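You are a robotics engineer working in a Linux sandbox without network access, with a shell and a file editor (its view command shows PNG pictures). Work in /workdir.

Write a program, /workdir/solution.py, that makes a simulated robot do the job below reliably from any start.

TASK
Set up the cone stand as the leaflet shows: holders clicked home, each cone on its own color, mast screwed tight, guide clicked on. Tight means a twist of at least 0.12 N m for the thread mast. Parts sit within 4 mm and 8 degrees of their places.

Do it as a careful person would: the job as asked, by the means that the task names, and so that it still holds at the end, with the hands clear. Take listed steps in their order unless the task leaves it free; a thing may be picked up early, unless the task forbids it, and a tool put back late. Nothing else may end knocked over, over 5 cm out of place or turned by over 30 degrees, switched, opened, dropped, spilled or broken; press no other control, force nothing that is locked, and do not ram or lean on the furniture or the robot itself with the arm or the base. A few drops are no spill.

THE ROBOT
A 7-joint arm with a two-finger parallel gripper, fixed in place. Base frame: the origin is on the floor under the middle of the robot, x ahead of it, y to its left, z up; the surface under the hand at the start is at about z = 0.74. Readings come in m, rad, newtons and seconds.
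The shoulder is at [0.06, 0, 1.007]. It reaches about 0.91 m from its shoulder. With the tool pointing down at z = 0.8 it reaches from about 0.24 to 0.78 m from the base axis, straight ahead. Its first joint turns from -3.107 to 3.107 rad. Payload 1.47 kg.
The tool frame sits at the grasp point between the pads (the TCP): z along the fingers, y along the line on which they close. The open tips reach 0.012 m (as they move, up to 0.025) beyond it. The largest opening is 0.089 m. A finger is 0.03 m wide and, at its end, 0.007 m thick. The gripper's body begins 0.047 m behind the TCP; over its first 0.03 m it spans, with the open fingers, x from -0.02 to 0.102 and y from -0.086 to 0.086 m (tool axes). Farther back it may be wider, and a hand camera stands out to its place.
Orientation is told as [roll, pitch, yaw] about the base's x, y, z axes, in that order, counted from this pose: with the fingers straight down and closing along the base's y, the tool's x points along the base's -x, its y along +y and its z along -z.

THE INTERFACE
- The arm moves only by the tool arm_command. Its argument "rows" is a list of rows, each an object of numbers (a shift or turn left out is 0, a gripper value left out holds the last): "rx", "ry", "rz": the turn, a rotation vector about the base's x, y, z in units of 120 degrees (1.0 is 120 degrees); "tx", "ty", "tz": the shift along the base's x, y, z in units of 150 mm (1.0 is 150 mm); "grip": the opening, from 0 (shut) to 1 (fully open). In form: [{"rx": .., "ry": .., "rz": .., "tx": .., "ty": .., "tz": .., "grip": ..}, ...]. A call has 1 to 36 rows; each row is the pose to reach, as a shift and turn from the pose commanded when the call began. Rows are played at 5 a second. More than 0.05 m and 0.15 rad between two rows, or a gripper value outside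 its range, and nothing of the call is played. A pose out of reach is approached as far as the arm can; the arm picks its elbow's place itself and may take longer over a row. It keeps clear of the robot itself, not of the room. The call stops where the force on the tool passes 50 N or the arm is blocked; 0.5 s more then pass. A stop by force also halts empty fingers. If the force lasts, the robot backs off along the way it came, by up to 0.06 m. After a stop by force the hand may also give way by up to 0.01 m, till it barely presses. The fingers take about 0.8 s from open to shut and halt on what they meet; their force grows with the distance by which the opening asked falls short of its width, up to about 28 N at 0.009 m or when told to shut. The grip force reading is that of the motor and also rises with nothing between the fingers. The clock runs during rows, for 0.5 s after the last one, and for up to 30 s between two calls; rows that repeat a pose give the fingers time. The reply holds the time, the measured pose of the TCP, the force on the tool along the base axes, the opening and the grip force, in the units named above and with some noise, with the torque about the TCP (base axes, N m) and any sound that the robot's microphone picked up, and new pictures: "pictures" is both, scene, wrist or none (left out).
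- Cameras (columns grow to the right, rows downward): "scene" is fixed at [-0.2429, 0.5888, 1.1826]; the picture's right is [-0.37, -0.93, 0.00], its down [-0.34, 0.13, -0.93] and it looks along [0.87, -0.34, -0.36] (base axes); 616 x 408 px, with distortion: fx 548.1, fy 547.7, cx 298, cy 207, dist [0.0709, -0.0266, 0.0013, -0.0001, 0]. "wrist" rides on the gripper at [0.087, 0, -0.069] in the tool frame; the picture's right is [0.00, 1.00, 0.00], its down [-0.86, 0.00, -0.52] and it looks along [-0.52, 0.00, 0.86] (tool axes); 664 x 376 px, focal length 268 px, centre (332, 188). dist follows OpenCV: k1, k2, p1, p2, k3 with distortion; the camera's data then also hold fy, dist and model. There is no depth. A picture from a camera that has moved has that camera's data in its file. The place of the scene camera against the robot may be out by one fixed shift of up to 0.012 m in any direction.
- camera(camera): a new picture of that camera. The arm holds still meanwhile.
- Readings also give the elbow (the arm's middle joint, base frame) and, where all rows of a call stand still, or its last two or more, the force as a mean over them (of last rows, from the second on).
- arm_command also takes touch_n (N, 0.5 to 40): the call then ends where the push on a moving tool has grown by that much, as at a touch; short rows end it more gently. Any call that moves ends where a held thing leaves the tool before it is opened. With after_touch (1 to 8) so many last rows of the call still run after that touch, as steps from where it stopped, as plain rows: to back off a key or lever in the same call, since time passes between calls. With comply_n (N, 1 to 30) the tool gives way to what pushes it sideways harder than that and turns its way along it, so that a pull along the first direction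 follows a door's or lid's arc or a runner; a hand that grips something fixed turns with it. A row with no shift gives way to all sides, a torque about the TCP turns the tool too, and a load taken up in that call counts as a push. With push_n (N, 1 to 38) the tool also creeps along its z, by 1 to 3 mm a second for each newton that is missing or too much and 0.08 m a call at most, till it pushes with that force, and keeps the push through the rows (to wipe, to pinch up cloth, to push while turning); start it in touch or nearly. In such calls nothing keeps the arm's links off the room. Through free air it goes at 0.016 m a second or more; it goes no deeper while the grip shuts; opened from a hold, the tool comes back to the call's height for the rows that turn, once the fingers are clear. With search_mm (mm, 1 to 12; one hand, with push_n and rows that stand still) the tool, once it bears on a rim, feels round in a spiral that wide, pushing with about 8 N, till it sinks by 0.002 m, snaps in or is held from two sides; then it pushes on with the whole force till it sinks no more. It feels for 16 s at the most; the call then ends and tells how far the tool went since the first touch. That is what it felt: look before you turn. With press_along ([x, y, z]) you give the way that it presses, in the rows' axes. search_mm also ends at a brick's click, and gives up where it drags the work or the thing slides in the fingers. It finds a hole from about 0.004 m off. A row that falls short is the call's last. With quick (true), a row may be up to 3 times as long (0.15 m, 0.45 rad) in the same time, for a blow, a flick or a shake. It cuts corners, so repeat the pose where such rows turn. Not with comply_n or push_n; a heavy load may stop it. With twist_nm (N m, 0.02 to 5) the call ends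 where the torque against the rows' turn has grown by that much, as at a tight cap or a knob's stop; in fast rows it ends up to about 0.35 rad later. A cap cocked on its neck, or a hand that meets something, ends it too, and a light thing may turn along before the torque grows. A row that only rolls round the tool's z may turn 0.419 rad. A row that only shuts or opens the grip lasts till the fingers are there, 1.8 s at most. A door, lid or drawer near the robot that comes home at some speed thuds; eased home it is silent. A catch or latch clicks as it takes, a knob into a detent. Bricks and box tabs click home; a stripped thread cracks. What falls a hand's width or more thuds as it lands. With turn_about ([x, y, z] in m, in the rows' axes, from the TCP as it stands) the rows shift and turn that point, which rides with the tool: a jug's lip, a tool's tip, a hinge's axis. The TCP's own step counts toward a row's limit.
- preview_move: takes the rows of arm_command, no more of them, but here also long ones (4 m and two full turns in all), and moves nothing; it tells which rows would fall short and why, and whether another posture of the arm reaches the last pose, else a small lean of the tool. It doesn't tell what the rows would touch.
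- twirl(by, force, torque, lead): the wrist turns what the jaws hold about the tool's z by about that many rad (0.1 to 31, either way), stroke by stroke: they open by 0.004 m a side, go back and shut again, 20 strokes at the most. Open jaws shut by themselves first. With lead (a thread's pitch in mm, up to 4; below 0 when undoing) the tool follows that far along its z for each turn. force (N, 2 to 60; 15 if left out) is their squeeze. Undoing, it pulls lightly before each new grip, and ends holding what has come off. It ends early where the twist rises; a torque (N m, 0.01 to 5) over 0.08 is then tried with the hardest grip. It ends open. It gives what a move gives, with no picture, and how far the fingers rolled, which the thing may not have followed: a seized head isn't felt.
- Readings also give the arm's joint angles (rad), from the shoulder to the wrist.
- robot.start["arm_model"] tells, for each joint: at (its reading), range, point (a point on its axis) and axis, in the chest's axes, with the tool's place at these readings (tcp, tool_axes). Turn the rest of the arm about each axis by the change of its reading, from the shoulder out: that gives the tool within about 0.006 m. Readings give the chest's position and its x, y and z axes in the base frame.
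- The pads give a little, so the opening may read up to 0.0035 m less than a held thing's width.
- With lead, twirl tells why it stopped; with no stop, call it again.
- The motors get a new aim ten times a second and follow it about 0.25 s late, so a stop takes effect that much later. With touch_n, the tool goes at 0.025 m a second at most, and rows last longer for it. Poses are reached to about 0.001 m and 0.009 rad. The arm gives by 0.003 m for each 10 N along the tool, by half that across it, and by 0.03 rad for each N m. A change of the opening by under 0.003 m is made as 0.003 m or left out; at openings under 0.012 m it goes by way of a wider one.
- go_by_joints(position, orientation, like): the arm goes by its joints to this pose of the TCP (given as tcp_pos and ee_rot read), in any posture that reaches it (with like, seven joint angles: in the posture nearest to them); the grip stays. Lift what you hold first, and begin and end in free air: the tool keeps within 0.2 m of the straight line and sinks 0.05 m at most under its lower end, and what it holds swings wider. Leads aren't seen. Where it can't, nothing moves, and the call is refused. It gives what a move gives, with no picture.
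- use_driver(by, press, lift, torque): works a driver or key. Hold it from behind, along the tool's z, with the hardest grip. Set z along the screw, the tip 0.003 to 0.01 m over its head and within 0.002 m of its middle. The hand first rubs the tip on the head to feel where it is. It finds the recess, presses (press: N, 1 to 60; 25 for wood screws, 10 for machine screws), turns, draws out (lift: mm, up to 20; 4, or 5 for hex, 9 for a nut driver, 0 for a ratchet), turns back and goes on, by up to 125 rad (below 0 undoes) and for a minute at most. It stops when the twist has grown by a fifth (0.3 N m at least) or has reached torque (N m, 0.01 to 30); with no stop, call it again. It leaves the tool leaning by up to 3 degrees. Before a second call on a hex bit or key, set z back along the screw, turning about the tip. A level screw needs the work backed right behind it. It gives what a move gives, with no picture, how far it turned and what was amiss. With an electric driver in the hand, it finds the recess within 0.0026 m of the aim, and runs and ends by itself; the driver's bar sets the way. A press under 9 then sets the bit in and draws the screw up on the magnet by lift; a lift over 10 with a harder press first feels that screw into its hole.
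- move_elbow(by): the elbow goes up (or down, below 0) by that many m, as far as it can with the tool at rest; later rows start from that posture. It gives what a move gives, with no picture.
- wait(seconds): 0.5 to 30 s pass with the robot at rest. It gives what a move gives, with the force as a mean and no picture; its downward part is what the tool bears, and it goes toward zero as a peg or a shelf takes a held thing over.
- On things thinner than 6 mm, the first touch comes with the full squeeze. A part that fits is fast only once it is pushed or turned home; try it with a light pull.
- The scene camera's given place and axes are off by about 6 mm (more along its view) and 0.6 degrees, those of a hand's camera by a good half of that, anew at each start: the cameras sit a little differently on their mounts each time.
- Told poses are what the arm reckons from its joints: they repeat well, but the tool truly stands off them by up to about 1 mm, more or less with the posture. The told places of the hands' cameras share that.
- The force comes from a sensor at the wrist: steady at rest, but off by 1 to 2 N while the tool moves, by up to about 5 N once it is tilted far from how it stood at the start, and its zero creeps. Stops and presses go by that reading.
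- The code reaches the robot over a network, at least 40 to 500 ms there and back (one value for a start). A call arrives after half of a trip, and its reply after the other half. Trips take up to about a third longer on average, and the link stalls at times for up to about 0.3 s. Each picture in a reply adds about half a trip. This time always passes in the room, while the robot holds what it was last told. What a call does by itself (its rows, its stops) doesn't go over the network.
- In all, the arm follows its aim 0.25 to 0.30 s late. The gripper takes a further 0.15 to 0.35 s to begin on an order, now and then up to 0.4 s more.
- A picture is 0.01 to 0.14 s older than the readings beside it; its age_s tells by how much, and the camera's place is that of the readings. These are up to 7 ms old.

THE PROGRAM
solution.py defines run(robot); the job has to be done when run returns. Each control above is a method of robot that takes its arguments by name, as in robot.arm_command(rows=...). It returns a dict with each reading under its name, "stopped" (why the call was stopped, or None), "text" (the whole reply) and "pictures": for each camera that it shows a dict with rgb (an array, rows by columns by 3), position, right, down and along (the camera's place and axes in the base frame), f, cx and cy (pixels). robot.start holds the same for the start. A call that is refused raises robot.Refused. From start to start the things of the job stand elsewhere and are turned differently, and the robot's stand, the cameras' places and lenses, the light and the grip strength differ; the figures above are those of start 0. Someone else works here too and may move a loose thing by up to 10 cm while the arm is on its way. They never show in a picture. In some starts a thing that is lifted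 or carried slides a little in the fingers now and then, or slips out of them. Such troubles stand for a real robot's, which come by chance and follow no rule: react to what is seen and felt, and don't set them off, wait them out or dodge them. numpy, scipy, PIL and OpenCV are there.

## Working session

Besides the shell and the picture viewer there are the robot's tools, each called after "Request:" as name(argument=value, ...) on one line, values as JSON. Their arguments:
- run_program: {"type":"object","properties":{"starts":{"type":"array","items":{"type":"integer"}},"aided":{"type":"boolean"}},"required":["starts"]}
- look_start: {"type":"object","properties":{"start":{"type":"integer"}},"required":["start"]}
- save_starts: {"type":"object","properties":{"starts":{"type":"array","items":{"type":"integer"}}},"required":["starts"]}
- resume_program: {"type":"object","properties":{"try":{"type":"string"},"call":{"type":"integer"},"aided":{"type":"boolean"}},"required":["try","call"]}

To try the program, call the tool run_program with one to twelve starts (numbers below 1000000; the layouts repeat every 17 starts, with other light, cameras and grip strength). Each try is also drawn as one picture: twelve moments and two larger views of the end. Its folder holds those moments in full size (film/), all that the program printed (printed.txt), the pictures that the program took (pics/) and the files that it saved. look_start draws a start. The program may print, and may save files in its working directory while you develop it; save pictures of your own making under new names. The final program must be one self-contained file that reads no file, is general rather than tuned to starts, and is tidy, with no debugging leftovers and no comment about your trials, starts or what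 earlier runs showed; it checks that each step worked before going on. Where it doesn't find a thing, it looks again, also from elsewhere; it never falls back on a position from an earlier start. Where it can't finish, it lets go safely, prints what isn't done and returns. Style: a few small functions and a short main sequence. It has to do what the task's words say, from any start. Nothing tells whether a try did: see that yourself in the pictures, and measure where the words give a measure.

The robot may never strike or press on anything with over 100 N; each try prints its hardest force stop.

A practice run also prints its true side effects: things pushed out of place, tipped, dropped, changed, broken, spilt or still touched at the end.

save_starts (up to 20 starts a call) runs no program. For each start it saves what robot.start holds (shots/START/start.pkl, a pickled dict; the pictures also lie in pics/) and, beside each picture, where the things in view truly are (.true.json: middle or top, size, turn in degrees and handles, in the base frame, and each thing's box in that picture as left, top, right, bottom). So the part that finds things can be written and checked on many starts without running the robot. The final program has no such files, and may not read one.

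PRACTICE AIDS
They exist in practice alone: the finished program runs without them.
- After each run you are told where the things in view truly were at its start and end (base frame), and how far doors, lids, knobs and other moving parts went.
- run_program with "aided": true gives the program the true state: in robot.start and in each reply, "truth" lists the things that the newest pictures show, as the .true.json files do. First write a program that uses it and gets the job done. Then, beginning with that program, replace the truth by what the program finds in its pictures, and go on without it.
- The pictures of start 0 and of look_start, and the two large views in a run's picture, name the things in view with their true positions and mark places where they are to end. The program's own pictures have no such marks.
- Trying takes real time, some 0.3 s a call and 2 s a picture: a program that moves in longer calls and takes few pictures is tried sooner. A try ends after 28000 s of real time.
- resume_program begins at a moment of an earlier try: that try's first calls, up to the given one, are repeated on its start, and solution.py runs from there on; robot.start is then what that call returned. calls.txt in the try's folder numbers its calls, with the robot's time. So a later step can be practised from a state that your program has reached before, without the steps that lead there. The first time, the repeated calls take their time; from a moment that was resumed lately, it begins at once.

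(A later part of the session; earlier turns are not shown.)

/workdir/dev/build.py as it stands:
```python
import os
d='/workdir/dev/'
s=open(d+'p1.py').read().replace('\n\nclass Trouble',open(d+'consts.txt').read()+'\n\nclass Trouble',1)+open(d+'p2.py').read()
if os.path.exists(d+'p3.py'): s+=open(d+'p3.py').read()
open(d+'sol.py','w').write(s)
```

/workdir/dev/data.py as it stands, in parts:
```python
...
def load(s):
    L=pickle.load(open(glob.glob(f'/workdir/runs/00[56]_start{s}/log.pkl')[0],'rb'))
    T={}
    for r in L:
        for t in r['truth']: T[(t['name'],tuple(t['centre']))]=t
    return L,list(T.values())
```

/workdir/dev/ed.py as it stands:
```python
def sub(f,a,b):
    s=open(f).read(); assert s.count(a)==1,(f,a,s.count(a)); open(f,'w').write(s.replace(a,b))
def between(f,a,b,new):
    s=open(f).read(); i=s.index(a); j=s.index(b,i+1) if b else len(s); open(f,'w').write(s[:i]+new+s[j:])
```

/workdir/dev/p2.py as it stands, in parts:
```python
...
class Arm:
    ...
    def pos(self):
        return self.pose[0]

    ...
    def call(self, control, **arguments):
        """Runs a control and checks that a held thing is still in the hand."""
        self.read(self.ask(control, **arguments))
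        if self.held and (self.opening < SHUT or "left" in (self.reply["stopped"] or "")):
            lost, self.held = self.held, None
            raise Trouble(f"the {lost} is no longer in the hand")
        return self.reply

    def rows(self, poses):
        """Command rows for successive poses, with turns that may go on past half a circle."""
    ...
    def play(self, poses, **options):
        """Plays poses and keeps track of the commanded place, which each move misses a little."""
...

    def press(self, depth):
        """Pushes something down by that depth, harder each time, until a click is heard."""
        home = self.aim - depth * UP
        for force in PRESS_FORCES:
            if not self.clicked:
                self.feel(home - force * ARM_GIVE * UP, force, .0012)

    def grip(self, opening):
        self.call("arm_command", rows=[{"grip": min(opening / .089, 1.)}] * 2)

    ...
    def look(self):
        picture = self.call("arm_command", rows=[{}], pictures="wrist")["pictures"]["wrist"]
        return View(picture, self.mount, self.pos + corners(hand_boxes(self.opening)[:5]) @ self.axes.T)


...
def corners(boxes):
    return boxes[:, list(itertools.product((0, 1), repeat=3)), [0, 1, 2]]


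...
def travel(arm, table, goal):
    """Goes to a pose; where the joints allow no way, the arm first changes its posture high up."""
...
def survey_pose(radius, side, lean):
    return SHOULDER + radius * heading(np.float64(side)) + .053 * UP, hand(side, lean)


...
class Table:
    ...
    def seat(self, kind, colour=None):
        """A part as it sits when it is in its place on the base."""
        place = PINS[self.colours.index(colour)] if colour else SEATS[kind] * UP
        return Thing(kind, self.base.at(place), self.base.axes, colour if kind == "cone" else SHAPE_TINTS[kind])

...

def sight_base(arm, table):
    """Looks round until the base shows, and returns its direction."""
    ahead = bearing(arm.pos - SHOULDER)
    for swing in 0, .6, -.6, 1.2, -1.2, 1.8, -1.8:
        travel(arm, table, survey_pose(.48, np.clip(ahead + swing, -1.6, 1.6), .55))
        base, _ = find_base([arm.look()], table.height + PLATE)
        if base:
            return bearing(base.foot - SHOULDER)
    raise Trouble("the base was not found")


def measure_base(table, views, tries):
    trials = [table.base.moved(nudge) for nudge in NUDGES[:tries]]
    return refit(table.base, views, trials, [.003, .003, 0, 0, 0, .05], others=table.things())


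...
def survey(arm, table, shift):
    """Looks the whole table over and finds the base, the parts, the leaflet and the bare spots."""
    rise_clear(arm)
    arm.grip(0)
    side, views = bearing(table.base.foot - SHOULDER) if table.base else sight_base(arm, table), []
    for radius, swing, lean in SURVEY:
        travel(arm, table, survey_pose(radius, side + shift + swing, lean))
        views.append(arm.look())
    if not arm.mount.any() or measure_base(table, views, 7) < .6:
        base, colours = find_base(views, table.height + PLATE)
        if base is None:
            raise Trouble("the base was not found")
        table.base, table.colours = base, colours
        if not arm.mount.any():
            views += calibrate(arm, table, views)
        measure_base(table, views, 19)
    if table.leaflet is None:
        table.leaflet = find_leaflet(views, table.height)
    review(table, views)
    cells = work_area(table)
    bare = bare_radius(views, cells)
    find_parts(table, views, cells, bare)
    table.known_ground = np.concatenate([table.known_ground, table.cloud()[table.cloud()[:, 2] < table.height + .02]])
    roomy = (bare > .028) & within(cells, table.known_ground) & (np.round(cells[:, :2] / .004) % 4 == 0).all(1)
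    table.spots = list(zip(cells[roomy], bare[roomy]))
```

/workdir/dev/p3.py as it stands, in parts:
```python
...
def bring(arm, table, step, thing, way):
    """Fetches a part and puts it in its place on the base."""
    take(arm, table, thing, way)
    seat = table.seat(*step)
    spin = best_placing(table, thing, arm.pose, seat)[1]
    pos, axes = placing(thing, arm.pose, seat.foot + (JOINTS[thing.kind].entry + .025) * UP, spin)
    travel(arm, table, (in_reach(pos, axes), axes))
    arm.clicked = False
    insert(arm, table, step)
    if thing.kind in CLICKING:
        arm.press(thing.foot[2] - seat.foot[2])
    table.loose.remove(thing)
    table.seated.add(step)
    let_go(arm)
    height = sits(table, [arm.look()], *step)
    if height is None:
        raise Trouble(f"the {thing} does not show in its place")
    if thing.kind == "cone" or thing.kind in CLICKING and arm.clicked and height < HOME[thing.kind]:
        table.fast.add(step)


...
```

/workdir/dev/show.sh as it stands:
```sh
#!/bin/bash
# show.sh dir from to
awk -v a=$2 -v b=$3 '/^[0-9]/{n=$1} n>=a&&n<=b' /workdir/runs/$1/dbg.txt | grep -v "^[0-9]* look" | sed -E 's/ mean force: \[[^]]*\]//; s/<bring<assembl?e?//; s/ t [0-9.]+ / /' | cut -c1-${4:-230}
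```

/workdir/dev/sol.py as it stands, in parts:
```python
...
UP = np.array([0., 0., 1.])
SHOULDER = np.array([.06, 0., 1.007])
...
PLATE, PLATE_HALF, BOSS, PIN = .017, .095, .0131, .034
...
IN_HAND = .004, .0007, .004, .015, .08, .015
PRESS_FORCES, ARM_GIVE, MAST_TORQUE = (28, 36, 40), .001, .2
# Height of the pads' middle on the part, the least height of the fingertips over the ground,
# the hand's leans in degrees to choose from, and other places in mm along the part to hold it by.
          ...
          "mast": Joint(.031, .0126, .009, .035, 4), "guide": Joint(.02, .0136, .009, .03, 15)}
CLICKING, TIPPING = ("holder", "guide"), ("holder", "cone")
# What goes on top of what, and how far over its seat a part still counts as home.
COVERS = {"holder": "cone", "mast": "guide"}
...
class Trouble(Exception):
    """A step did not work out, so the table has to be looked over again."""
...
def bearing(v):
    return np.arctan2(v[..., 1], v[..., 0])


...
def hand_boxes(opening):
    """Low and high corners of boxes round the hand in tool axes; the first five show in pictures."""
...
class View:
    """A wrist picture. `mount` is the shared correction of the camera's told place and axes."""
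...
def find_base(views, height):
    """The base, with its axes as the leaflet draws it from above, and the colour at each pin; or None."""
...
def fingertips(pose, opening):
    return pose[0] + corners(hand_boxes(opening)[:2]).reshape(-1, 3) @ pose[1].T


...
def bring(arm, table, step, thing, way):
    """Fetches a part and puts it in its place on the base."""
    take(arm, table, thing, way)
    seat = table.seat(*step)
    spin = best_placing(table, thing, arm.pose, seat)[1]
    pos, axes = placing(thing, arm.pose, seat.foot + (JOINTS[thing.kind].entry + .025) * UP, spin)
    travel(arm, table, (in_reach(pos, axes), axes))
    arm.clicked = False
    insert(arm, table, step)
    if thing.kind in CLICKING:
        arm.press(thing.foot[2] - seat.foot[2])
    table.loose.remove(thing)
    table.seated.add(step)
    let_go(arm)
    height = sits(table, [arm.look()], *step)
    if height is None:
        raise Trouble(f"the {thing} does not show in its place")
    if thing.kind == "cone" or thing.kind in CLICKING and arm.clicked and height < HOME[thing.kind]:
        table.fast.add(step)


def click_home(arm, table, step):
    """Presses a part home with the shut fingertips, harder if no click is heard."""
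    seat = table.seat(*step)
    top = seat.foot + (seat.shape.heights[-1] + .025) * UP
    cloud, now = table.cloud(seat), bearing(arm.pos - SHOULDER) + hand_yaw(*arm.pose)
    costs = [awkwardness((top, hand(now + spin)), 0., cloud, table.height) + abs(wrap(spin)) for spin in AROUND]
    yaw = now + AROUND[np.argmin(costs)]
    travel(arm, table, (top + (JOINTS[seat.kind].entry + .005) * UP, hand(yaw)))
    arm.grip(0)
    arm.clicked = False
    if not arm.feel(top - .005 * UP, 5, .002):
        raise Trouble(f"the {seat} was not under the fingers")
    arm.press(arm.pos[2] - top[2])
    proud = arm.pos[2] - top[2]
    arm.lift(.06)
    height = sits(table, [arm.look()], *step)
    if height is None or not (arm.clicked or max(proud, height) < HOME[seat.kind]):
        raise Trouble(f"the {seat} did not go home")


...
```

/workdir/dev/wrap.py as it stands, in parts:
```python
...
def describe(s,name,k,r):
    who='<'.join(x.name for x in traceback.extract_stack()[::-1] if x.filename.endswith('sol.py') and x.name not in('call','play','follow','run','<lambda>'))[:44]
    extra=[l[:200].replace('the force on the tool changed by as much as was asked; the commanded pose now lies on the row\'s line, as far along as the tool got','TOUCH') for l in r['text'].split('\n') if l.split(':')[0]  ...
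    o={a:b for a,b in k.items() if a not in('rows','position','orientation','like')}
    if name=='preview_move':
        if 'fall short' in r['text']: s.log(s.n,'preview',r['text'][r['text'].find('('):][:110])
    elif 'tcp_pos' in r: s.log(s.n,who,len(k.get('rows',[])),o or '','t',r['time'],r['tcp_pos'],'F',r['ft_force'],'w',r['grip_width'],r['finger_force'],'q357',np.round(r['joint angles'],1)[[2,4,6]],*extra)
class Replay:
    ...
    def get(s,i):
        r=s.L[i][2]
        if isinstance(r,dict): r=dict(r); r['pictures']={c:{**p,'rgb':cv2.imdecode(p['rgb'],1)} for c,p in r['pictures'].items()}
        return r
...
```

View /workdir/dev/m406.png

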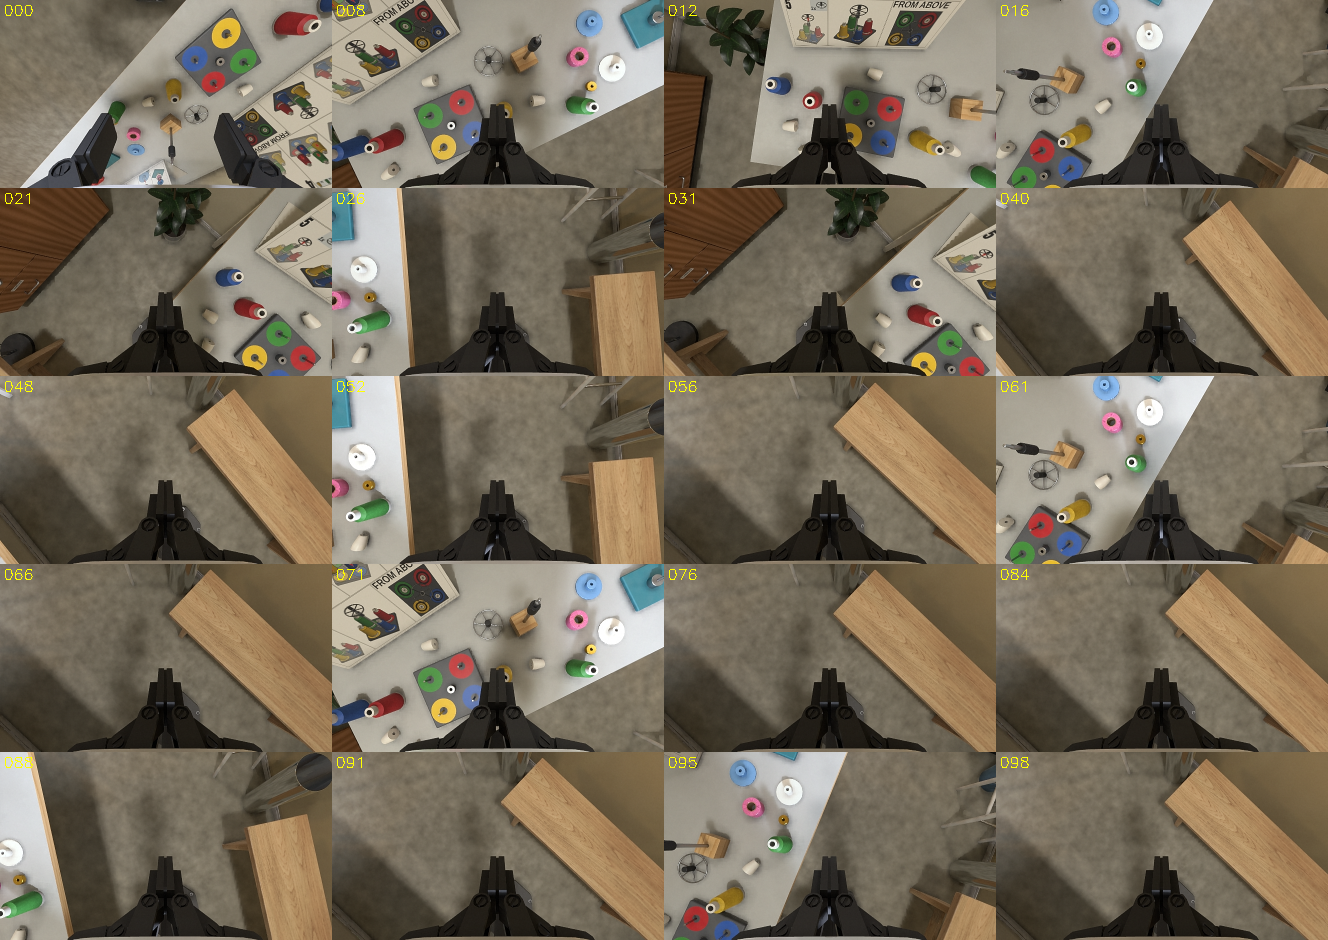

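```bash
cd /workdir/dev; ./show.sh 045_start407 78 88 200; cat > /workdir/solution.py <<'E'
import numpy as np
def run(robot):
    r=robot.start; print(r['tcp_pos'],r['ft_force'])
    for k in range(26):
        r=robot.arm_command(rows=[{'tz':-.0008/.15},{'tz':-.0015/.15}]+[{'tz':-.0015/.15}]*2)
        print(k,r['tcp_pos'],r['ft_force'],r['grip_width'],r.get('heard') or '',r['stopped'] or '')
        if r['stopped'] or r['ft_force'][2]>42: break
E
```

```text
79 ask<travel 21  [0.4923, 0.1224, 0.8449] F [-0.1, 0.0, -0.2] w 0.0308 28.1 q357 [ 1.1 -0.3  0.2]
80 ask<look<line_up<insert 1 {'pictures': 'wrist'} [0.4923, 0.1224, 0.8449] F [0.0, 0.1, -0.2] w 0.0308 28.1 q357 [ 1.1 -0.3  0.2]
    fit measure_held holder [0.4932 0.1229 0.8171] d [0.7 0.4 0.1] turn 0.2 tilt 0.3 q 0.96
    fit measure_base base [0.4949 0.1963 0.7577] d [-0.1  0.1  0. ] turn 0.0 tilt 0.0 q 0.96
81 ask<move<line_up<insert 4  [0.4912, 0.1224, 0.824] F [-0.2, 0.1, 0.1] w 0.0308 28.1 q357 [ 1.  -0.4  0.3]
82 ask<look<line_up<insert 1 {'pictures': 'wrist'} [0.4913, 0.1224, 0.8241] F [0.0, -0.1, 0.2] w 0.0308 27.8 q357 [ 1.  -0.4  0.3]
    fit measure_held holder [0.4921 0.1226 0.7965] d [-0.  -0.3  0.2] turn 0.2 tilt 0.5 q 1.00
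    fit measure_base base [0.4947 0.1964 0.7577] d [-0.2  0.1  0. ] turn 0.0 tilt 0.0 q 0.96
83 ask<feel<insert 32 {'touch_n': 10} [0.4915, 0.1224, 0.8048] F [0.9, -0.2, -2.6] w 0.0308 28.1 q357 [ 1.  -0.5  0.4] stopped in row 18: TOUCH
84 ask<feel<press 35 {'touch_n': 28} [0.4917, 0.1226, 0.7986] F [-2.6, -1.2, 4.2] w 0.0304 28.3 q357 [ 0.9 -0.5  0.4] stopped in row 15: TOUCH
85 ask<feel<press 35 {'touch_n': 36} [0.492, 0.1227, 0.7819] F [-3.3, -0.8, 2.4] w 0.0304 28.2 q357 [ 0.9 -0.5  0.4] heard: snap stopped in row 22: TOUCH
86 ask<grip<let_go 2  [0.492, 0.1227, 0.7819] F [0.1, 0.0, 0.2] w 0.0449 0.1 q357 [ 0.9 -0.5  0.4]
87 ask<move<let_go 7  [0.4922, 0.1229, 0.8514] F [-0.1, -0.1, 0.0] w 0.0449 0.1 q357 [ 1.1 -0.3  0.2]
88 ask<look 1 {'pictures': 'wrist'} [0.4921, 0.1229, 0.8512] F [0.1, 0.1, -0.1] w 0.0449 0.1 q357 [ 1.1 -0.3  0.2]
    fit sits holder [0.4916 0.1226 0.7586] d [-0.7 -0.3  0.9] turn 0.4 tilt 0.4 q 0.91
```

Request:
resume_program(try="045_start407", call=83)

```text
start 407: the program ran to its end; ended at 238 s after 26 calls; force stops 0; side effects: stand base is still touched; stand holder1 is still touched; picture: runs/046_start407/film.png
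truly, at the start (base frame, m): cone stand base middle [0.495, 0.196, 0.765], turned -47.0 degrees; yellow serger cone middle [0.732, -0.051, 0.787], turned 30.0 degrees; green serger cone middle [0.611, -0.034, 0.787], turned -143.0 degrees; red serger cone middle [0.226, 0.393, 0.787], turned -158.0 degrees; blue serger cone middle [0.588, 0.334, 0.787], turned 54.0 degrees; thread mast middle [0.781, 0.07, 0.835], turned -130.0 degrees; thread guide middle [0.693, 0.13, 0.754], turned -144.0 degrees; cone holder middle [0.243, 0.28, 0.755], turned 155.0 degrees; cone holder middle [0.442, 0.471, 0.755], turned -80.0 degrees; cone holder middle [0.4, 0.301, 0.755], turned -139.0 degrees; cone holder middle [0.513, 0.007, 0.755], turned -5.0 degrees; mast block middle [0.781, 0.069, 0.76], turned -40.0 degrees
truly, at the end (base frame, m): cone stand base middle [0.495, 0.196, 0.765], turned -47.0 degrees; yellow serger cone middle [0.732, -0.051, 0.787], turned 30.0 degrees; green serger cone middle [0.611, -0.034, 0.787], turned -143.0 degrees; red serger cone middle [0.226, 0.393, 0.787], turned -158.0 degrees; blue serger cone middle [0.588, 0.334, 0.787], turned 54.0 degrees; thread mast middle [0.781, 0.07, 0.835], turned -130.0 degrees; thread guide middle [0.693, 0.13, 0.754], turned -144.0 degrees; cone holder middle [0.243, 0.28, 0.755], turned 155.0 degrees; cone holder middle [0.493, 0.122, 0.777], turned -144.0 degrees; cone holder middle [0.4, 0.301, 0.755], turned -139.0 degrees; cone holder middle [0.513, 0.007, 0.755], turned -5.0 degrees; mast block middle [0.781, 0.069, 0.76], turned -40.0 degrees; satin ribbon roll middle [0.806, -0.099, 0.752], turned -135.0 degrees; leaflet middle [0.704, 0.47, 0.873], turned -35.0 degrees
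[0.4914, 0.1224, 0.8049] [0.9, -0.2, -2.6]
0 [0.4914, 0.1224, 0.8049] [-0.1, -0.2, 0.1] 0.0308  
1 [0.4915, 0.1224, 0.8045] [-1.8, -0.6, 4.5] 0.0308  
2 [0.4914, 0.1225, 0.8029] [-2.1, -0.4, 4.6] 0.0308  
3 [0.4915, 0.1224, 0.8017] [-2.3, -0.4, 4.5] 0.0308  
4 [0.4918, 0.1223, 0.8003] [-2.2, -0.5, 4.4] 0.0308  
5 [0.4914, 0.1224, 0.7999] [-3.6, -1.0, 7.5] 0.0308  
6 [0.4914, 0.1224, 0.7996] [-4.6, -1.5, 10.2] 0.0308  
7 [0.4916, 0.1225, 0.799] [-5.7, -2.0, 12.9] 0.0308  
8 [0.4916, 0.1226, 0.7983] [-7.5, -3.0, 17.1] 0.0308  
9 [0.4916, 0.1226, 0.798] [-8.6, -3.1, 19.8] 0.0308  
10 [0.4919, 0.1223, 0.7977] [-9.7, -3.7, 22.3] 0.0308  
11 [0.492, 0.1224, 0.7972] [-10.6, -4.0, 25.0] 0.0308  
12 [0.4917, 0.1226, 0.7913] [-6.3, -2.4, 13.5] 0.0304  
13 [0.4917, 0.1226, 0.7898] [-6.4, -2.3, 13.9] 0.0304  
14 [0.4919, 0.1226, 0.7887] [-6.3, -2.2, 13.8] 0.0304  
15 [0.4917, 0.1224, 0.7864] [-6.0, -2.0, 13.8] 0.0304  
16 [0.4915, 0.1225, 0.7854] [-6.2, -2.0, 13.6] 0.0304 snap 
17 [0.4914, 0.1225, 0.7853] [-7.0, -2.2, 15.4] 0.0304  
18 [0.4915, 0.1226, 0.7852] [-9.1, -3.0, 20.6] 0.0304  
19 [0.4915, 0.1226, 0.7851] [-9.9, -3.3, 23.1] 0.0304  
20 [0.4916, 0.1226, 0.785] [-12.0, -4.4, 28.4] 0.0304  
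21 [0.492, 0.1227, 0.7842] [-11.9, -4.4, 29.7] 0.0304  
22 [0.4933, 0.123, 0.782] [-8.3, -4.5, 24.5] 0.0304  
23 [0.4934, 0.1229, 0.782] [-9.0, -4.4, 29.0] 0.0304  
24 [0.4935, 0.1229, 0.782] [-10.7, -2.6, 34.6] 0.0304  
25 [0.4936, 0.123, 0.782] [-9.7, -6.7, 33.9] 0.0304
```

```bash
cd /workdir/dev; cat > e9.py <<'E'
from ed import *
between('p2.py','    def press(self, depth):','    def grip(self','''    def press(self):
        """Pushes down step by step, giving way sideways, until a click is heard and the push is firm."""
        for _ in range(PRESS_STEPS):
            force = np.array(self.reply["ft_force"])
            if force[2] > (FIRM_PUSH if self.clicked else MOST_PUSH):
                break
            goal = self.aim + SIDE_GIVE * force * (1, 1, 0) - PRESS_STEP * UP
            rows, self.aim = self.rows([(goal, self.axes)] * 2), goal
            if self.call("arm_command", rows=rows)["stopped"]:
                self.aim = self.pos
                break
        self.play([self.pose] * 2)

''')
sub('consts.txt','PRESS_FORCES, ARM_GIVE, MAST_TORQUE = (28, 36, 40), .001, .2\n','''PRESS_STEP, PRESS_STEPS, SIDE_GIVE = .0015, 36, .0001
FIRM_PUSH, MOST_PUSH, MAST_TORQUE = 18, 40, .2
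''')
sub('p3.py','arm.press(thing.foot[2] - seat.foot[2])','arm.press()')
sub('p3.py','arm.press(arm.pos[2] - top[2])','arm.press()')
sub('p3.py','"""Presses a part home with the shut fingertips, harder if no click is heard."""','"""Presses a part home with the shut fingertips."""')
between('p2.py','def sight_base(','def measure_base','''def sight_base(arm, table, shift):
    """Looks round until the base shows, and returns its direction."""
    ahead, views = bearing(arm.pos - SHOULDER), []
    for side in sorted(np.linspace(-1.35, 1.35, 7) + shift, key=lambda side: abs(side - ahead)):
        travel(arm, table, survey_pose(.44, side, .4))
        views.append(arm.look())
        base, _ = find_base(views, table.height + PLATE)
        if base:
            return bearing(base.foot - SHOULDER)
    raise Trouble("the base was not found")


''')
sub('p2.py','sight_base(arm, table), []','sight_base(arm, table, shift), []')
E
python3 e9.py; python3 build.py; awk 'length>120{print FILENAME": "FNR": "length}' sol.py; sed -i "s/not in('call','play'/not in('ask','call','play'/" wrap.py; cp wrapper_solution.py /workdir/solution.py
cat > t20.py <<'E'
# offline: does the base show when the 406 sighting views are combined?
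import json,cv2,numpy as np,sol
from sol import *
def v(n):
    p=json.load(open(f'/workdir/runs/044_start406/pics/{n:03d}_wrist.json')); p['rgb']=cv2.imread(f'/workdir/runs/044_start406/pics/{n:03d}_wrist.png')[...,::-1].copy()
    p=p.get('camera',p)|{'rgb':p['rgb']}
    R=np.array([p['right'],p['down'],p['along']]).T; Rc=np.array([[0,1,0],[-.86,0,-.52],[-.52,0,.86]]).T; A=R@np.linalg.inv(Rc); pos=np.array(p['position'])-A@[.087,0,-.069]
    return View(p,np.zeros(6),pos+corners(hand_boxes(0.)[:5])@A.T)
for ns in [8],[12],[8,12],[16],[16,8],[21,12]:
    b,c=find_base([v(n) for n in ns],.757); print(ns,b and b.foot,c)
E
python3 t20.py
```

```text
[8] [0.425 0.275 0.757] ['red', 'green', 'yellow', 'blue']
[12] None None
[8, 12] [0.42  0.27  0.757] ['red', 'green', 'yellow', 'blue']
[16] None None
[16, 8] [0.42  0.27  0.757] ['red', 'green', 'yellow', 'blue']
[21, 12] [0.415 0.275 0.757] ['red', 'green', 'yellow', 'blue']
```

Request:
run_program(starts=[407,301,305,406])

```text
start 407: the program ran to its end; ended at 1474 s after 706 calls; force stops 2, the hardest at 50 N; side effects: none; picture: runs/047_start407/film.png
truly, at the start (base frame, m): cone stand base middle [0.495, 0.196, 0.765], turned -47.0 degrees; yellow serger cone middle [0.732, -0.051, 0.787], turned 30.0 degrees; green serger cone middle [0.611, -0.034, 0.787], turned -143.0 degrees; red serger cone middle [0.226, 0.393, 0.787], turned -158.0 degrees; blue serger cone middle [0.588, 0.334, 0.787], turned 54.0 degrees; thread mast middle [0.781, 0.07, 0.835], turned -130.0 degrees; thread guide middle [0.693, 0.13, 0.754], turned -144.0 degrees; cone holder middle [0.243, 0.28, 0.755], turned 155.0 degrees; cone holder middle [0.442, 0.471, 0.755], turned -80.0 degrees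; cone holder middle [0.4, 0.301, 0.755], turned -139.0 degrees; cone holder middle [0.513, 0.007, 0.755], turned -5.0 degrees; mast block middle [0.781, 0.069, 0.76], turned -40.0 degrees
truly, at the end (base frame, m): cone stand base middle [0.495, 0.196, 0.765], turned -47.0 degrees; yellow serger cone middle [0.421, 0.198, 0.804], turned 63.0 degrees; green serger cone middle [0.498, 0.269, 0.804], turned -86.0 degrees; red serger cone middle [0.569, 0.194, 0.804], turned 177.0 degrees; blue serger cone middle [0.492, 0.123, 0.804], turned 35.0 degrees; thread mast middle [0.495, 0.196, 0.847], turned -106.0 degrees; thread guide middle [0.495, 0.196, 0.936], turned -108.0 degrees
[368] Looking again: the red cone is no longer in the hand.
[429] Looking again: the green cone is no longer in the hand.
[551] Looking again: the guide is no longer in the hand.
[596] Looking again: the guide is no longer in the hand.
[706] The cone stand is set up.

start 301: the program ran to its end; ended at 1248 s after 505 calls; force stops 0; side effects: none; picture: runs/047_start301/film.png
truly, at the start (base frame, m): cone stand base middle [0.505, 0.239, 0.765], turned -45.0 degrees; yellow serger cone middle [0.637, 0.131, 0.787], turned 110.0 degrees; green serger cone middle [0.749, 0.034, 0.787], turned -146.0 degrees; red serger cone middle [0.508, 0.499, 0.787], turned 145.0 degrees; blue serger cone middle [0.395, 0.533, 0.787], turned 101.0 degrees; thread mast middle [0.851, 0.128, 0.835], turned -110.0 degrees; thread guide middle [0.763, 0.234, 0.754], turned -131.0 degrees; cone holder middle [0.377, 0.158, 0.755], turned -161.0 degrees; cone holder middle [0.347, 0.437, 0.755], turned 78.0 degrees; cone holder middle [0.443, 0.376, 0.755], turned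 -159.0 degrees; cone holder middle [0.669, 0.302, 0.755], turned 18.0 degrees
truly, at the end (base frame, m): cone stand base middle [0.505, 0.239, 0.765], turned -45.0 degrees; yellow serger cone middle [0.432, 0.239, 0.804], turned 125.0 degrees; green serger cone middle [0.506, 0.312, 0.804], turned -116.0 degrees; red serger cone middle [0.58, 0.239, 0.804], turned 130.0 degrees; blue serger cone middle [0.505, 0.166, 0.804], turned 55.0 degrees; thread mast middle [0.505, 0.239, 0.847], turned -87.0 degrees; thread guide middle [0.505, 0.239, 0.936], turned -107.0 degrees
[505] The cone stand is set up.

start 305: the program ran to its end; ended at 1269 s after 643 calls; force stops 1, the hardest at 50 N; side effects: none; picture: runs/047_start305/film.png
truly, at the start (base frame, m): cone stand base middle [0.495, 0.196, 0.765], turned -47.0 degrees; yellow serger cone middle [0.732, -0.051, 0.787], turned 30.0 degrees; green serger cone middle [0.611, -0.034, 0.787], turned -143.0 degrees; red serger cone middle [0.226, 0.393, 0.787], turned -158.0 degrees; blue serger cone middle [0.588, 0.334, 0.787], turned 54.0 degrees; thread mast middle [0.781, 0.07, 0.835], turned -130.0 degrees; thread guide middle [0.693, 0.13, 0.754], turned -144.0 degrees; cone holder middle [0.243, 0.28, 0.755], turned 155.0 degrees; cone holder middle [0.442, 0.471, 0.755], turned -80.0 degrees; cone holder middle [0.4, 0.301, 0.755], turned -139.0 degrees; cone holder middle [0.513, 0.007, 0.755], turned -5.0 degrees; thumb nut middle [0.735, -0.17, 0.747], turned -135.0 degrees; mast block middle [0.781, 0.069, 0.76], turned -40.0 degrees; satin ribbon roll middle [0.806, -0.099, 0.752], turned -135.0 degrees
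truly, at the end (base frame, m): cone stand base middle [0.495, 0.196, 0.765], turned -47.0 degrees; yellow serger cone middle [0.422, 0.199, 0.804], turned 58.0 degrees; green serger cone middle [0.499, 0.27, 0.804], turned -116.0 degrees; red serger cone middle [0.569, 0.194, 0.804], turned 162.0 degrees; blue serger cone middle [0.493, 0.122, 0.804], turned 37.0 degrees; thread mast middle [0.495, 0.196, 0.847], turned -98.0 degrees; thread guide middle [0.495, 0.196, 0.936], turned -166.0 degrees
[76] Looking again: the holder is no longer in the hand.
[423] Looking again: the red cone is no longer in the hand.
[465] Looking again: the red cone is no longer in the hand.
[643] The cone stand is set up.

start 406: the program ran to its end; ended at 1060 s after 506 calls; force stops 0; side effects: none; picture: runs/047_start406/film.png
truly, at the start (base frame, m): cone stand base middle [0.415, 0.268, 0.765], turned -48.0 degrees; yellow serger cone middle [0.506, 0.134, 0.787], turned 31.0 degrees; green serger cone middle [0.594, -0.07, 0.787], turned -8.0 degrees; red serger cone middle [0.316, 0.426, 0.787], turned 159.0 degrees; blue serger cone middle [0.263, 0.52, 0.787], turned -98.0 degrees; thread mast middle [0.673, 0.128, 0.835], turned -133.0 degrees; thread guide middle [0.638, 0.229, 0.754], turned -136.0 degrees; cone holder middle [0.211, 0.405, 0.755], turned 145.0 degrees; cone holder middle [0.516, 0.379, 0.755], turned 119.0 degrees; cone holder middle [0.198, 0.31, 0.755], turned -113.0 degrees; cone holder middle [0.569, 0.045, 0.755], turned -68.0 degrees; mast block middle [0.673, 0.128, 0.76], turned -43.0 degrees
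truly, at the end (base frame, m): cone stand base middle [0.415, 0.268, 0.765], turned -48.0 degrees; yellow serger cone middle [0.341, 0.272, 0.804], turned 59.0 degrees; green serger cone middle [0.419, 0.342, 0.804], turned 49.0 degrees; red serger cone middle [0.489, 0.264, 0.804], turned 127.0 degrees; blue serger cone middle [0.412, 0.195, 0.804], turned -146.0 degrees; thread mast middle [0.415, 0.268, 0.847], turned -101.0 degrees; thread guide middle [0.415, 0.268, 0.936], turned -112.0 degrees
[402] Looking again: the guide is not where it was.
[506] The cone stand is set up.
```

```bash
cd /workdir/runs; cmp /workdir/solution.py /workdir/dev/wrapper_solution.py && echo "solution.py is the wrapper"; for s in 407 305; do echo == $s; grep -B5 -A1 "passed its limit" 047_start$s/dbg.txt | sed -E 's/ mean force: \[[^]]*\]//; s/<bring<assembl?e?//; s/q357 \[[^]]*\]//; s/(stops so far|hardest press).*stopped/stopped/; s/stops so far.*//' | cut -c1-190; done
```

```text
solution.py is the wrapper
== 407
103 press 2  t 223.1 [0.4926, 0.1227, 0.7821] F [-2.3, -1.5, 22.9] w 0.0308 27.7 
104 press 2  t 224.2 [0.4926, 0.1227, 0.7821] F [-2.5, -0.8, 28.5] w 0.0308 27.8 
105 press 2  t 225.3 [0.4927, 0.1228, 0.7821] F [-3.7, -2.8, 30.1] w 0.0308 27.2 
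106 press 2  t 226.5 [0.4928, 0.1228, 0.7821] F [-8.6, -3.6, 38.8] w 0.0308 27.8 
107 press 2  t 227.6 [0.4928, 0.1227, 0.7821] F [-4.7, 0.6, 37.1] w 0.0308 28.2 
108 press 2  t 228.7 [0.4925, 0.1227, 0.7821] F [-3.5, -1.1, 3.1] w 0.0308 27.6  stopped in row 2: the force on the tool passed its limit at 50 N (the readings are from after the stop); the 
109 press 2  t 229.8 [0.4925, 0.1227, 0.7821] F [-2.8, -0.8, 2.2] w 0.0308 28.1  
--
316 press 2  t 636.4 [0.4196, 0.1976, 0.7862] F [0.6, 0.5, 11.5] w 0.032 28.1  
317 press 2  t 637.6 [0.4196, 0.1976, 0.785] F [1.0, 0.3, 11.3] w 0.032 28.1  
318 press 2  t 638.7 [0.4197, 0.1977, 0.7845] F [-0.1, -0.5, 15.3] w 0.032 27.8  
319 press 2  t 639.8 [0.4197, 0.1978, 0.7845] F [-0.2, -0.5, 18.8] w 0.032 28.1  
320 press 2  t 640.9 [0.4198, 0.198, 0.7845] F [-5.5, -6.0, 31.7] w 0.032 27.9  
321 press 2  t 641.9 [0.4198, 0.198, 0.7845] F [0.1, -0.5, 2.2] w 0.032 27.9  stopped in row 2: the force on the tool passed its limit at 50 N (the readings are from after the stop); the com
322 press 2  t 643.0 [0.4198, 0.198, 0.7845] F [0.7, -0.1, 0.6] w 0.032 28.0  
== 305
370 press 2  t 684.5 [0.4203, 0.1976, 0.7851] F [-1.3, -1.3, 21.6] w 0.0305 22.7 
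371 press 2  t 685.5 [0.4203, 0.1976, 0.785] F [-4.3, -2.0, 31.8] w 0.0305 22.3 
372 press 2  t 686.6 [0.4203, 0.1976, 0.7851] F [-4.6, -2.9, 30.1] w 0.0305 22.6 
373 press 2  t 687.6 [0.4203, 0.1976, 0.7851] F [-3.4, -0.5, 30.2] w 0.0305 22.4 
374 press 2  t 688.6 [0.4203, 0.1976, 0.7851] F [-4.4, -3.3, 34.1] w 0.0305 23.0 
375 press 2  t 689.9 [0.4203, 0.1976, 0.7851] F [-0.1, -0.2, 0.0] w 0.0305 22.3  stopped in row 2: the force on the tool passed its limit at 50 N (the readings are from after the stop); the 
376 press 2  t 690.9 [0.4203, 0.1976, 0.7851] F [-1.5, -1.4, 1.0] w 0.0305 23.1  
```

```bash
cd /workdir/runs; python3 - <<'E'
import re
for s in 407,301,305,406:
    print('==',s); seq=[]
    for l in open(f'047_start{s}/dbg.txt'):
        g=re.match(r'(\d+) (press\S*) .* t \S+ \[([^]]*)\] F \[([^]]*)\]',l)
        if g:
            F=[float(x) for x in g.group(4).split(',')]; z=float(g.group(3).split(',')[2])
            seq.append((int(g.group(1)),g.group(2)[6:11],z,F,'snap' in l))
        elif seq:
            print(seq[0][0],seq[0][1],'n',len(seq),'z %.4f->%.4f'%(seq[0][2],seq[-1][2]),'Fz',' '.join('%d%s'%(q[3][2],'*'*q[4]) for q in seq),'| side max %.1f'%max((q[3][0]**2+q[3][1]**2)**.5 for q in seq)); seq=[]
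E
```

```text
== 407
81 bring n 29 z 0.8056->0.7821 Fz 5 7 10 4 4 6 10 13 15 18 20 20 19 17 19 24 26 13 13 13 17 20 22 28 30 38 37 3 2 | side max 9.3
117 click n 8 z 0.8235->0.8212 Fz 2 8 10 13 13* 15 19 0 | side max 4.7
161 bring n 24 z 0.8069->0.7828 Fz 5 7 9 3 4 6 9 11 13 14 16 19 20 21 20 11 11 11 11 11* 12 17 20 2 | side max 6.0
236 bring n 18 z 0.7992->0.7855 Fz 3 6 8 11 13 15 16 19 9 9 9 9 10* 11 15 17 21 0 | side max 5.9
301 bring n 22 z 0.8047->0.7845 Fz 3 3 3 3 7 9 14 17 19 20 20 20 11 11 11 11 11 15 18 31 2 0 | side max 8.1
330 click n 7 z 0.8230->0.8211 Fz 3 8 10 13* 16 18 3 | side max 5.5
654 bring n 16 z 0.9576->0.9513 Fz 2 5 8 10 13 15 19 20 23 25 23 25 28 25 27* 0 | side max 5.0
== 301
82 bring n 22 z 0.8061->0.7845 Fz 4 7 9 11 4 5 7 9 12 14 16 19 21 23 24 27 13 14 14 15* 18 2 | side max 6.4
150 bring n 25 z 0.8031->0.7839 Fz 0 1 2 2 2 4 6 7 9 12 13 13 15 17 19 8 9 9 9* 11 11 15 17 20 -2 | side max 6.0
226 bring n 33 z 0.8052->0.7817 Fz 5 7 8 9 3 5 6 9 11 12 14 17 19 20 19 20 19 20 18 22 24 14 18 19 23 25 25 29 33 30 38 40 2 | side max 6.8
266 click n 12 z 0.8252->0.8208 Fz 2 6 7 10 12 12 12 12* 15 17 19 0 | side max 5.4
323 bring n 18 z 0.7980->0.7826 Fz 2 7 9 12 14 16 18 18 20 10 10 10 10 10* 12 16 19 0 | side max 6.3
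455 bring n 14 z 0.9583->0.9539 Fz 3 4 6 8 9 12 14 16 17 20 21 22 18* 0 | side max 5.9
== 305
128 bring n 32 z 0.8050->0.7823 Fz 0 4 4 4 4 5 9 11 13 15 17 20 20 21 21 21 20 13 13 13 13 14 18 20 27 28 35 30 35 37 42 -2 | side max 8.0
167 click n 11 z 0.8257->0.8216 Fz 2 7 9 12 13 13 13* 15 17 21 0 | side max 5.9
212 bring n 23 z 0.8069->0.7856 Fz 5 7 9 10 4 6 8 10 11 13 16 18 19 21 24 12 13 12 12* 15 17 20 2 | side max 5.7
280 bring n 23 z 0.8050->0.7840 Fz 4 7 9 11 3 6 8 10 12 14 15 19 20 22 23 26 13 13 13* 14 17 21 2 | side max 6.0
348 bring n 29 z 0.8077->0.7851 Fz 4 7 10 4 4 5 9 11 14 15 17 19 19 19 17 15 19 22 25 13 15 19 21 31 30 30 34 0 1 | side max 5.5
384 click n 11 z 0.8267->0.8216 Fz 2 6 9 12 13 13 13* 13 17 20 0 | side max 5.2
594 bring n 13 z 0.9586->0.9534 Fz 2 6 7 10 12 13 16 18 20 22 24 18* 0 | side max 5.1
== 406
83 bring n 14 z 0.7994->0.7853 Fz 4 11 11 15 9 9 9 9 9 9 9* 12 21 0 | side max 7.2
132 bring n 18 z 0.7986->0.7837 Fz 3 6 8 12 13 15 16 18 9 9 9 9 9* 12 13 17 20 0 | side max 5.8
202 bring n 17 z 0.7980->0.7843 Fz 3 6 8 11 12 15 9 9 9 9 9 9* 10 13 16 18 0 | side max 5.4
272 bring n 21 z 0.8039->0.7853 Fz 0 2 3 3 4 7 9 13 15 17 19 21 23 12 12 12 12 12* 17 19 -3 | side max 6.1
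453 bring n 17 z 0.9566->0.9523 Fz 1 5 7 11 11 15 16 19 21 24 24 22 24 27 28 31* 0 | side max 5.9
```

```bash
cd /workdir/dev; cat > e10.py <<'E'
from ed import *
sub('p2.py','def press(self):','def press(self, most):')
sub('p2.py','(FIRM_PUSH if self.clicked else MOST_PUSH)','(FIRM_PUSH if self.clicked else most)')
sub('p3.py','''    if thing.kind in CLICKING:
        arm.press()''','''    if thing.kind in CLICKING:
        arm.press(CLICKING[thing.kind])''')
sub('p3.py','''    arm.press()
    proud''','''    arm.press(MOST_PUSH)
    proud''')
sub('consts.txt','CLICKING, TIPPING = ("holder", "guide"), ("holder", "cone")\n','''# The parts that click home, with the most push while they are in the grip, and those that are tipped up.
CLICKING, TIPPING = {"holder": 28, "guide": MOST_PUSH}, ("holder", "cone")
''')
E
python3 e10.py; python3 build.py; echo 305; ./show.sh 047_start305 417 423 170; grep -A8 "SURVEY" ../runs/047_start305/dbg.txt | sed -n '/^[0-9]/d;p' | tail -22 | cut -c1-100; ./show.sh 047_start305 456 465 170; echo 407; ./show.sh 047_start407 545 551 170;  ./show.sh 047_start407 584 596 170 | cut -c1-170
```

```text
305
    fit spot_it red cone [0.2265 0.3927 0.7393] d [ 1.2 -0.4 -0.8] turn 0.9 tilt 0.1 q 0.88
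418 move<reach_for<take 4  [0.2264, 0.3923, 0.8694] F [0.9, 0.7, -0.2] w 0.0613 0.0 q357 [0.4 0.  0.1] stops so far: 1, the hardest at 50 N
419 feel<reach_for<take 18 {'touch_n': 5} [0.2268, 0.3931, 0.809] F [0.6, 0.8, -0.1] w 0.0613 0.0 q357 [ 0.4 -0.1  0.2] stops so far: 1, the hardest at 50 N
420 grip<take 2  [0.2264, 0.3927, 0.8093] F [0.8, 0.6, 0.1] w 0.0473 27.8 q357 [ 0.4 -0.1  0.2] stops so far: 1, the hardest at 50 N
421 move<lift<take 6  [0.2265, 0.3933, 0.8592] F [0.8, 0.5, -0.7] w 0.0473 27.8 q357 [ 0.4 -0.   0.1] stops so far: 1, the hardest at 50 N
423 travel 23  [0.3623, 0.3605, 0.8932] F [0.6, 0.8, -0.1] w 0.0165 2.1 q357 [ 0.3 -0.   0.1] stops so far: 1, the hardest at 50 N stopped in row 9: the held thing left t
  PRINT Looking again: the red cone is no longer in the hand.
      mast [0.781 0.069 0.881] 0
      guide [0.693 0.129 0.761] 0
      holder [0.403 0.302 0.756] 99
      holder [0.247 0.278 0.756] 98
--
  SURVEY None cpu 3 mount [-0.0024 -0.0033 -0.0031  0.0005  0.0051 -0.0025] [('cone', 'blue'), ('hol
      green cone [ 0.612 -0.035  0.775] 0
      yellow cone [ 0.732 -0.052  0.776] 0
      mast [0.781 0.069 0.881] 0
      guide [0.693 0.129 0.761] 0
      red cone [0.31  0.378 0.776] 0
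--
  SURVEY None cpu 3 mount [-0.0024 -0.0033 -0.0031  0.0005  0.0051 -0.0025] [('cone', 'blue'), ('hol
      green cone [ 0.612 -0.035  0.775] 0
      yellow cone [ 0.732 -0.052  0.775] 0
      mast [0.781 0.069 0.881] 0
      guide [0.693 0.129 0.76 ] 0
      red cone [0.316 0.374 0.775] 0
--
  SURVEY None cpu 2 mount [-0.0024 -0.0033 -0.0031  0.0005  0.0051 -0.0025] [('cone', 'blue'), ('con
  PRINT The cone stand is set up.
cpu 73.034979624
456 travel<survey 13  [0.2779, 0.287, 1.0599] F [0.9, 0.6, -0.1] w 0.0 17.5 q357 [ 0.4  0.3 -0.3] stops so far: 1, the hardest at 50 N
    fit measure_base base [0.4954 0.1953 0.7574] d [-0.2 -0.   0. ] turn 0.0 tilt 0.0 q 0.90
    fit sits blue cone [0.4932 0.1219 0.7571] d [ 0.3  0.1 -0.3] turn 0.4 tilt 0.4 q 0.77
  SURVEY None cpu 3 mount [-0.0024 -0.0033 -0.0031  0.0005  0.0051 -0.0025] [('cone', 'blue'), ('holder', 'blue'), ('holder', 'green'), ('holder', 'red'), ('holder', 'yel
      green cone [ 0.612 -0.035  0.775] 0
      yellow cone [ 0.732 -0.052  0.776] 0
      mast [0.781 0.069 0.881] 0
      guide [0.693 0.129 0.761] 0
      red cone [0.31  0.378 0.776] 0
458 grip<reach_for<take 2  [0.2779, 0.287, 1.0598] F [0.9, 0.6, -0.3] w 0.0613 0.1 q357 [ 0.4  0.3 -0.3] stops so far: 1, the hardest at 50 N
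460 travel<reach_for<take 17  [0.3095, 0.3789, 0.8855] F [0.6, 0.5, -0.1] w 0.0613 0.0 q357 [ 0.6 -0.  -0. ] stops so far: 1, the hardest at 50 N
    fit spot_it red cone [0.3096 0.378  0.7394] d [-0.  -0.5 -1.2] turn 0.4 tilt 0.0 q 0.86
462 move<reach_for<take 4  [0.3091, 0.3779, 0.8694] F [0.7, 0.5, -0.1] w 0.0613 0.1 q357 [ 0.6 -0.1 -0. ] stops so far: 1, the hardest at 50 N
463 feel<reach_for<take 17 {'touch_n': 5} [0.3101, 0.3779, 0.8095] F [0.6, 0.6, 0.0] w 0.0613 0.0 q357 [ 0.6 -0.2  0.1] stops so far: 1, the hardest at 50 N
464 grip<take 2  [0.3102, 0.378, 0.8097] F [0.7, 0.7, -0.2] w 0.0476 27.3 q357 [ 0.6 -0.2  0.1] stops so far: 1, the hardest at 50 N
465 move<lift<take 6  [0.31, 0.3782, 0.8599] F [0.8, 0.5, -0.2] w 0.0361 0.8 q357 [ 0.6 -0.1  0. ] stops so far: 1, the hardest at 50 N stopped in row 5: the held thing l
  PRINT Looking again: the red cone is no longer in the hand.
407
546 travel<reach_for<take 22  [0.6919, 0.1304, 0.848] F [0.6, 0.3, 0.1] w 0.0304 0.1 q357 [ 0.2 -0.1  0. ] stops so far: 2, the hardest at 50 N
    fit spot_it guide [0.6955 0.1308 0.7406] d [ 3.1  0.4 -0.2] turn 0.3 tilt 0.1 q 0.71
548 move<reach_for<take 4  [0.695, 0.1311, 0.833] F [0.6, 0.6, 0.4] w 0.0304 0.1 q357 [ 0.2 -0.1  0. ] stops so far: 2, the hardest at 50 N
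549 feel<reach_for<take 17 {'touch_n': 5} [0.6954, 0.1312, 0.7741] F [0.5, 0.5, 0.3] w 0.0304 0.0 q357 [ 0.1 -0.1  0. ] stops so far: 2, the hardest at 50 N
550 grip<take 2  [0.6955, 0.1313, 0.7743] F [0.8, 0.4, 0.3] w 0.0177 28.4 q357 [ 0.1 -0.1  0. ] stops so far: 2, the hardest at 50 N
551 move<lift<take 6  [0.6953, 0.1314, 0.8237] F [0.8, 0.3, -0.1] w 0.0 22.9 q357 [ 0.2 -0.1  0. ] stops so far: 2, the hardest at 50 N stopped in row 5: the held thing l
  PRINT Looking again: the guide is no longer in the hand.
584 travel<survey 13  [0.2776, 0.2871, 1.0601] F [0.9, 1.0, 0.5] w 0.0 22.7 q357 [ 0.5  0.5 -0.4] stops so far: 2, the hardest at 50 N
    fit measure_base base [0.4948 0.1961 0.7576] d [-0.3  0.   0. ] turn 0.0 tilt 0.0 q 0.90
    fit sits mast [0.4945 0.1971 0.7575] d [-0.3  1.  -0.6] turn 0.4 tilt 0.4 q 0.74
    fit sits yellow cone [0.4204 0.1985 0.7575] d [-0.9 -0.1 -0.1] turn 0.5 tilt 0.5 q 0.76
    fit sits green cone [0.4975 0.2696 0.7578] d [ 0.2 -0.   0.3] turn 0.2 tilt 0.2 q 0.83
    fit sits red cone [0.5682 0.1943 0.7577] d [-0.2  0.8  0.2] turn 0.3 tilt 0.3 q 0.81
    fit sits blue cone [0.4922 0.1233 0.7579] d [-0.1  0.7  0.3] turn 0.4 tilt 0.4 q 0.78
  SURVEY None cpu 4 mount [ 0.0005  0.004   0.0035  0.0068  0.001  -0.0033] [('cone', 'blue'), ('cone', 'green'), ('cone', 'red'), ('cone', 'yellow'), ('holder', 'blue'),
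      guide [0.692 0.126 0.761] 0
586 grip<reach_for<take 2  [0.2776, 0.2871, 1.06] F [0.8, 0.7, 0.5] w 0.0308 0.0 q357 [ 0.5  0.5 -0.4] stops so far: 2, the hardest at 50 N
588 travel<reach_for<take 27  [0.6911, 0.1259, 0.9658] F [0.6, 0.6, 0.3] w 0.0308 0.0 q357 [ 0.5 -0.3  0.1] stops so far: 2, the hardest at 50 N
589 travel<reach_for<take 7  [0.692, 0.1269, 0.8487] F [0.6, 0.2, 0.2] w 0.0308 0.0 q357 [ 0.5 -0.4  0.1] stops so far: 2, the hardest at 50 N
    fit spot_it guide [0.6952 0.1267 0.7411] d [3.3 0.1 0.1] turn 0.7 tilt 0.4 q 0.75
591 move<reach_for<take 4  [0.6947, 0.1268, 0.8347] F [0.6, 0.5, 0.5] w 0.0308 0.0 q357 [ 0.4 -0.4  0.1] stops so far: 2, the hardest at 50 N
592 feel<reach_for<take 18 {'touch_n': 5} [0.6947, 0.127, 0.7741] F [0.6, 0.6, 0.2] w 0.0308 0.1 q357 [ 0.4 -0.4  0.1] stops so far: 2, the hardest at 50 N
593 grip<take 2  [0.6948, 0.127, 0.7743] F [0.7, 0.7, 0.5] w 0.0177 27.9 q357 [ 0.4 -0.4  0.1] stops so far: 2, the hardest at 50 N
594 move<lift<take 6  [0.695, 0.1269, 0.8245] F [0.9, 0.6, -0.3] w 0.0177 27.8 q357 [ 0.5 -0.4  0.1] stops so far: 2, the hardest at 50 N
596 travel 21  [0.681, 0.1338, 0.9933] F [0.8, 0.1, 0.1] w 0.0 23.0 q357 [ 0.5 -0.3  0. ] heard: thud stops so far: 2, the hardest at 50 N stopped in row 9: the held thin
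  PRINT Looking again: the guide is no longer in the hand.
```

```bash
cd /workdir/dev; awk 'length>120{print FILENAME": "FNR": "length}' sol.py; python3 -c "import sol"; cp sol.py sol_v3.py; cp sol.py /workdir/solution.py; diff sol_v2.py sol_v3.py
```

```text
47c47,48
< PRESS_FORCES, ARM_GIVE, MAST_TORQUE = (28, 36, 40), .001, .2
---
> PRESS_STEP, PRESS_STEPS, SIDE_GIVE = .0015, 36, .0001
> FIRM_PUSH, MOST_PUSH, MAST_TORQUE = 18, 40, .2
66c67,68
< CLICKING, TIPPING = ("holder", "guide"), ("holder", "cone")
---
> # The parts that click home, with the most push while they are in the grip, and those that are tipped up.
> CLICKING, TIPPING = {"holder": 28, "guide": MOST_PUSH}, ("holder", "cone")
640,645c642,653
<     def press(self, depth):
<         """Pushes something down by that depth, harder each time, until a click is heard."""
<         home = self.aim - depth * UP
<         for force in PRESS_FORCES:
<             if not self.clicked:
<                 self.feel(home - force * ARM_GIVE * UP, force, .0012)
---
>     def press(self, most):
>         """Pushes down step by step, giving way sideways, until a click is heard and the push is firm."""
>         for _ in range(PRESS_STEPS):
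>             force = np.array(self.reply["ft_force"])
>             if force[2] > (FIRM_PUSH if self.clicked else most):
>                 break
>             goal = self.aim + SIDE_GIVE * force * (1, 1, 0) - PRESS_STEP * UP
>             rows, self.aim = self.rows([(goal, self.axes)] * 2), goal
>             if self.call("arm_command", rows=rows)["stopped"]:
>                 self.aim = self.pos
>                 break
>         self.play([self.pose] * 2)
867c875
< def sight_base(arm, table):
---
> def sight_base(arm, table, shift):
869,872c877,881
<     ahead = bearing(arm.pos - SHOULDER)
<     for swing in 0, .6, -.6, 1.2, -1.2, 1.8, -1.8:
<         travel(arm, table, survey_pose(.48, np.clip(ahead + swing, -1.6, 1.6), .55))
<         base, _ = find_base([arm.look()], table.height + PLATE)
---
>     ahead, views = bearing(arm.pos - SHOULDER), []
>     for side in sorted(np.linspace(-1.35, 1.35, 7) + shift, key=lambda side: abs(side - ahead)):
>         travel(arm, table, survey_pose(.44, side, .4))
>         views.append(arm.look())
>         base, _ = find_base(views, table.height + PLATE)
985c994
<     side, views = bearing(table.base.foot - SHOULDER) if table.base else sight_base(arm, table), []
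---
>     side, views = bearing(table.base.foot - SHOULDER) if table.base else sight_base(arm, table, shift), []
1303c1312
<         arm.press(thing.foot[2] - seat.foot[2])
---
>         arm.press(CLICKING[thing.kind])
1315c1324
<     """Presses a part home with the shut fingertips, harder if no click is heard."""
---
>     """Presses a part home with the shut fingertips."""
1326c1335
<     arm.press(arm.pos[2] - top[2])
---
>     arm.press(MOST_PUSH)
```

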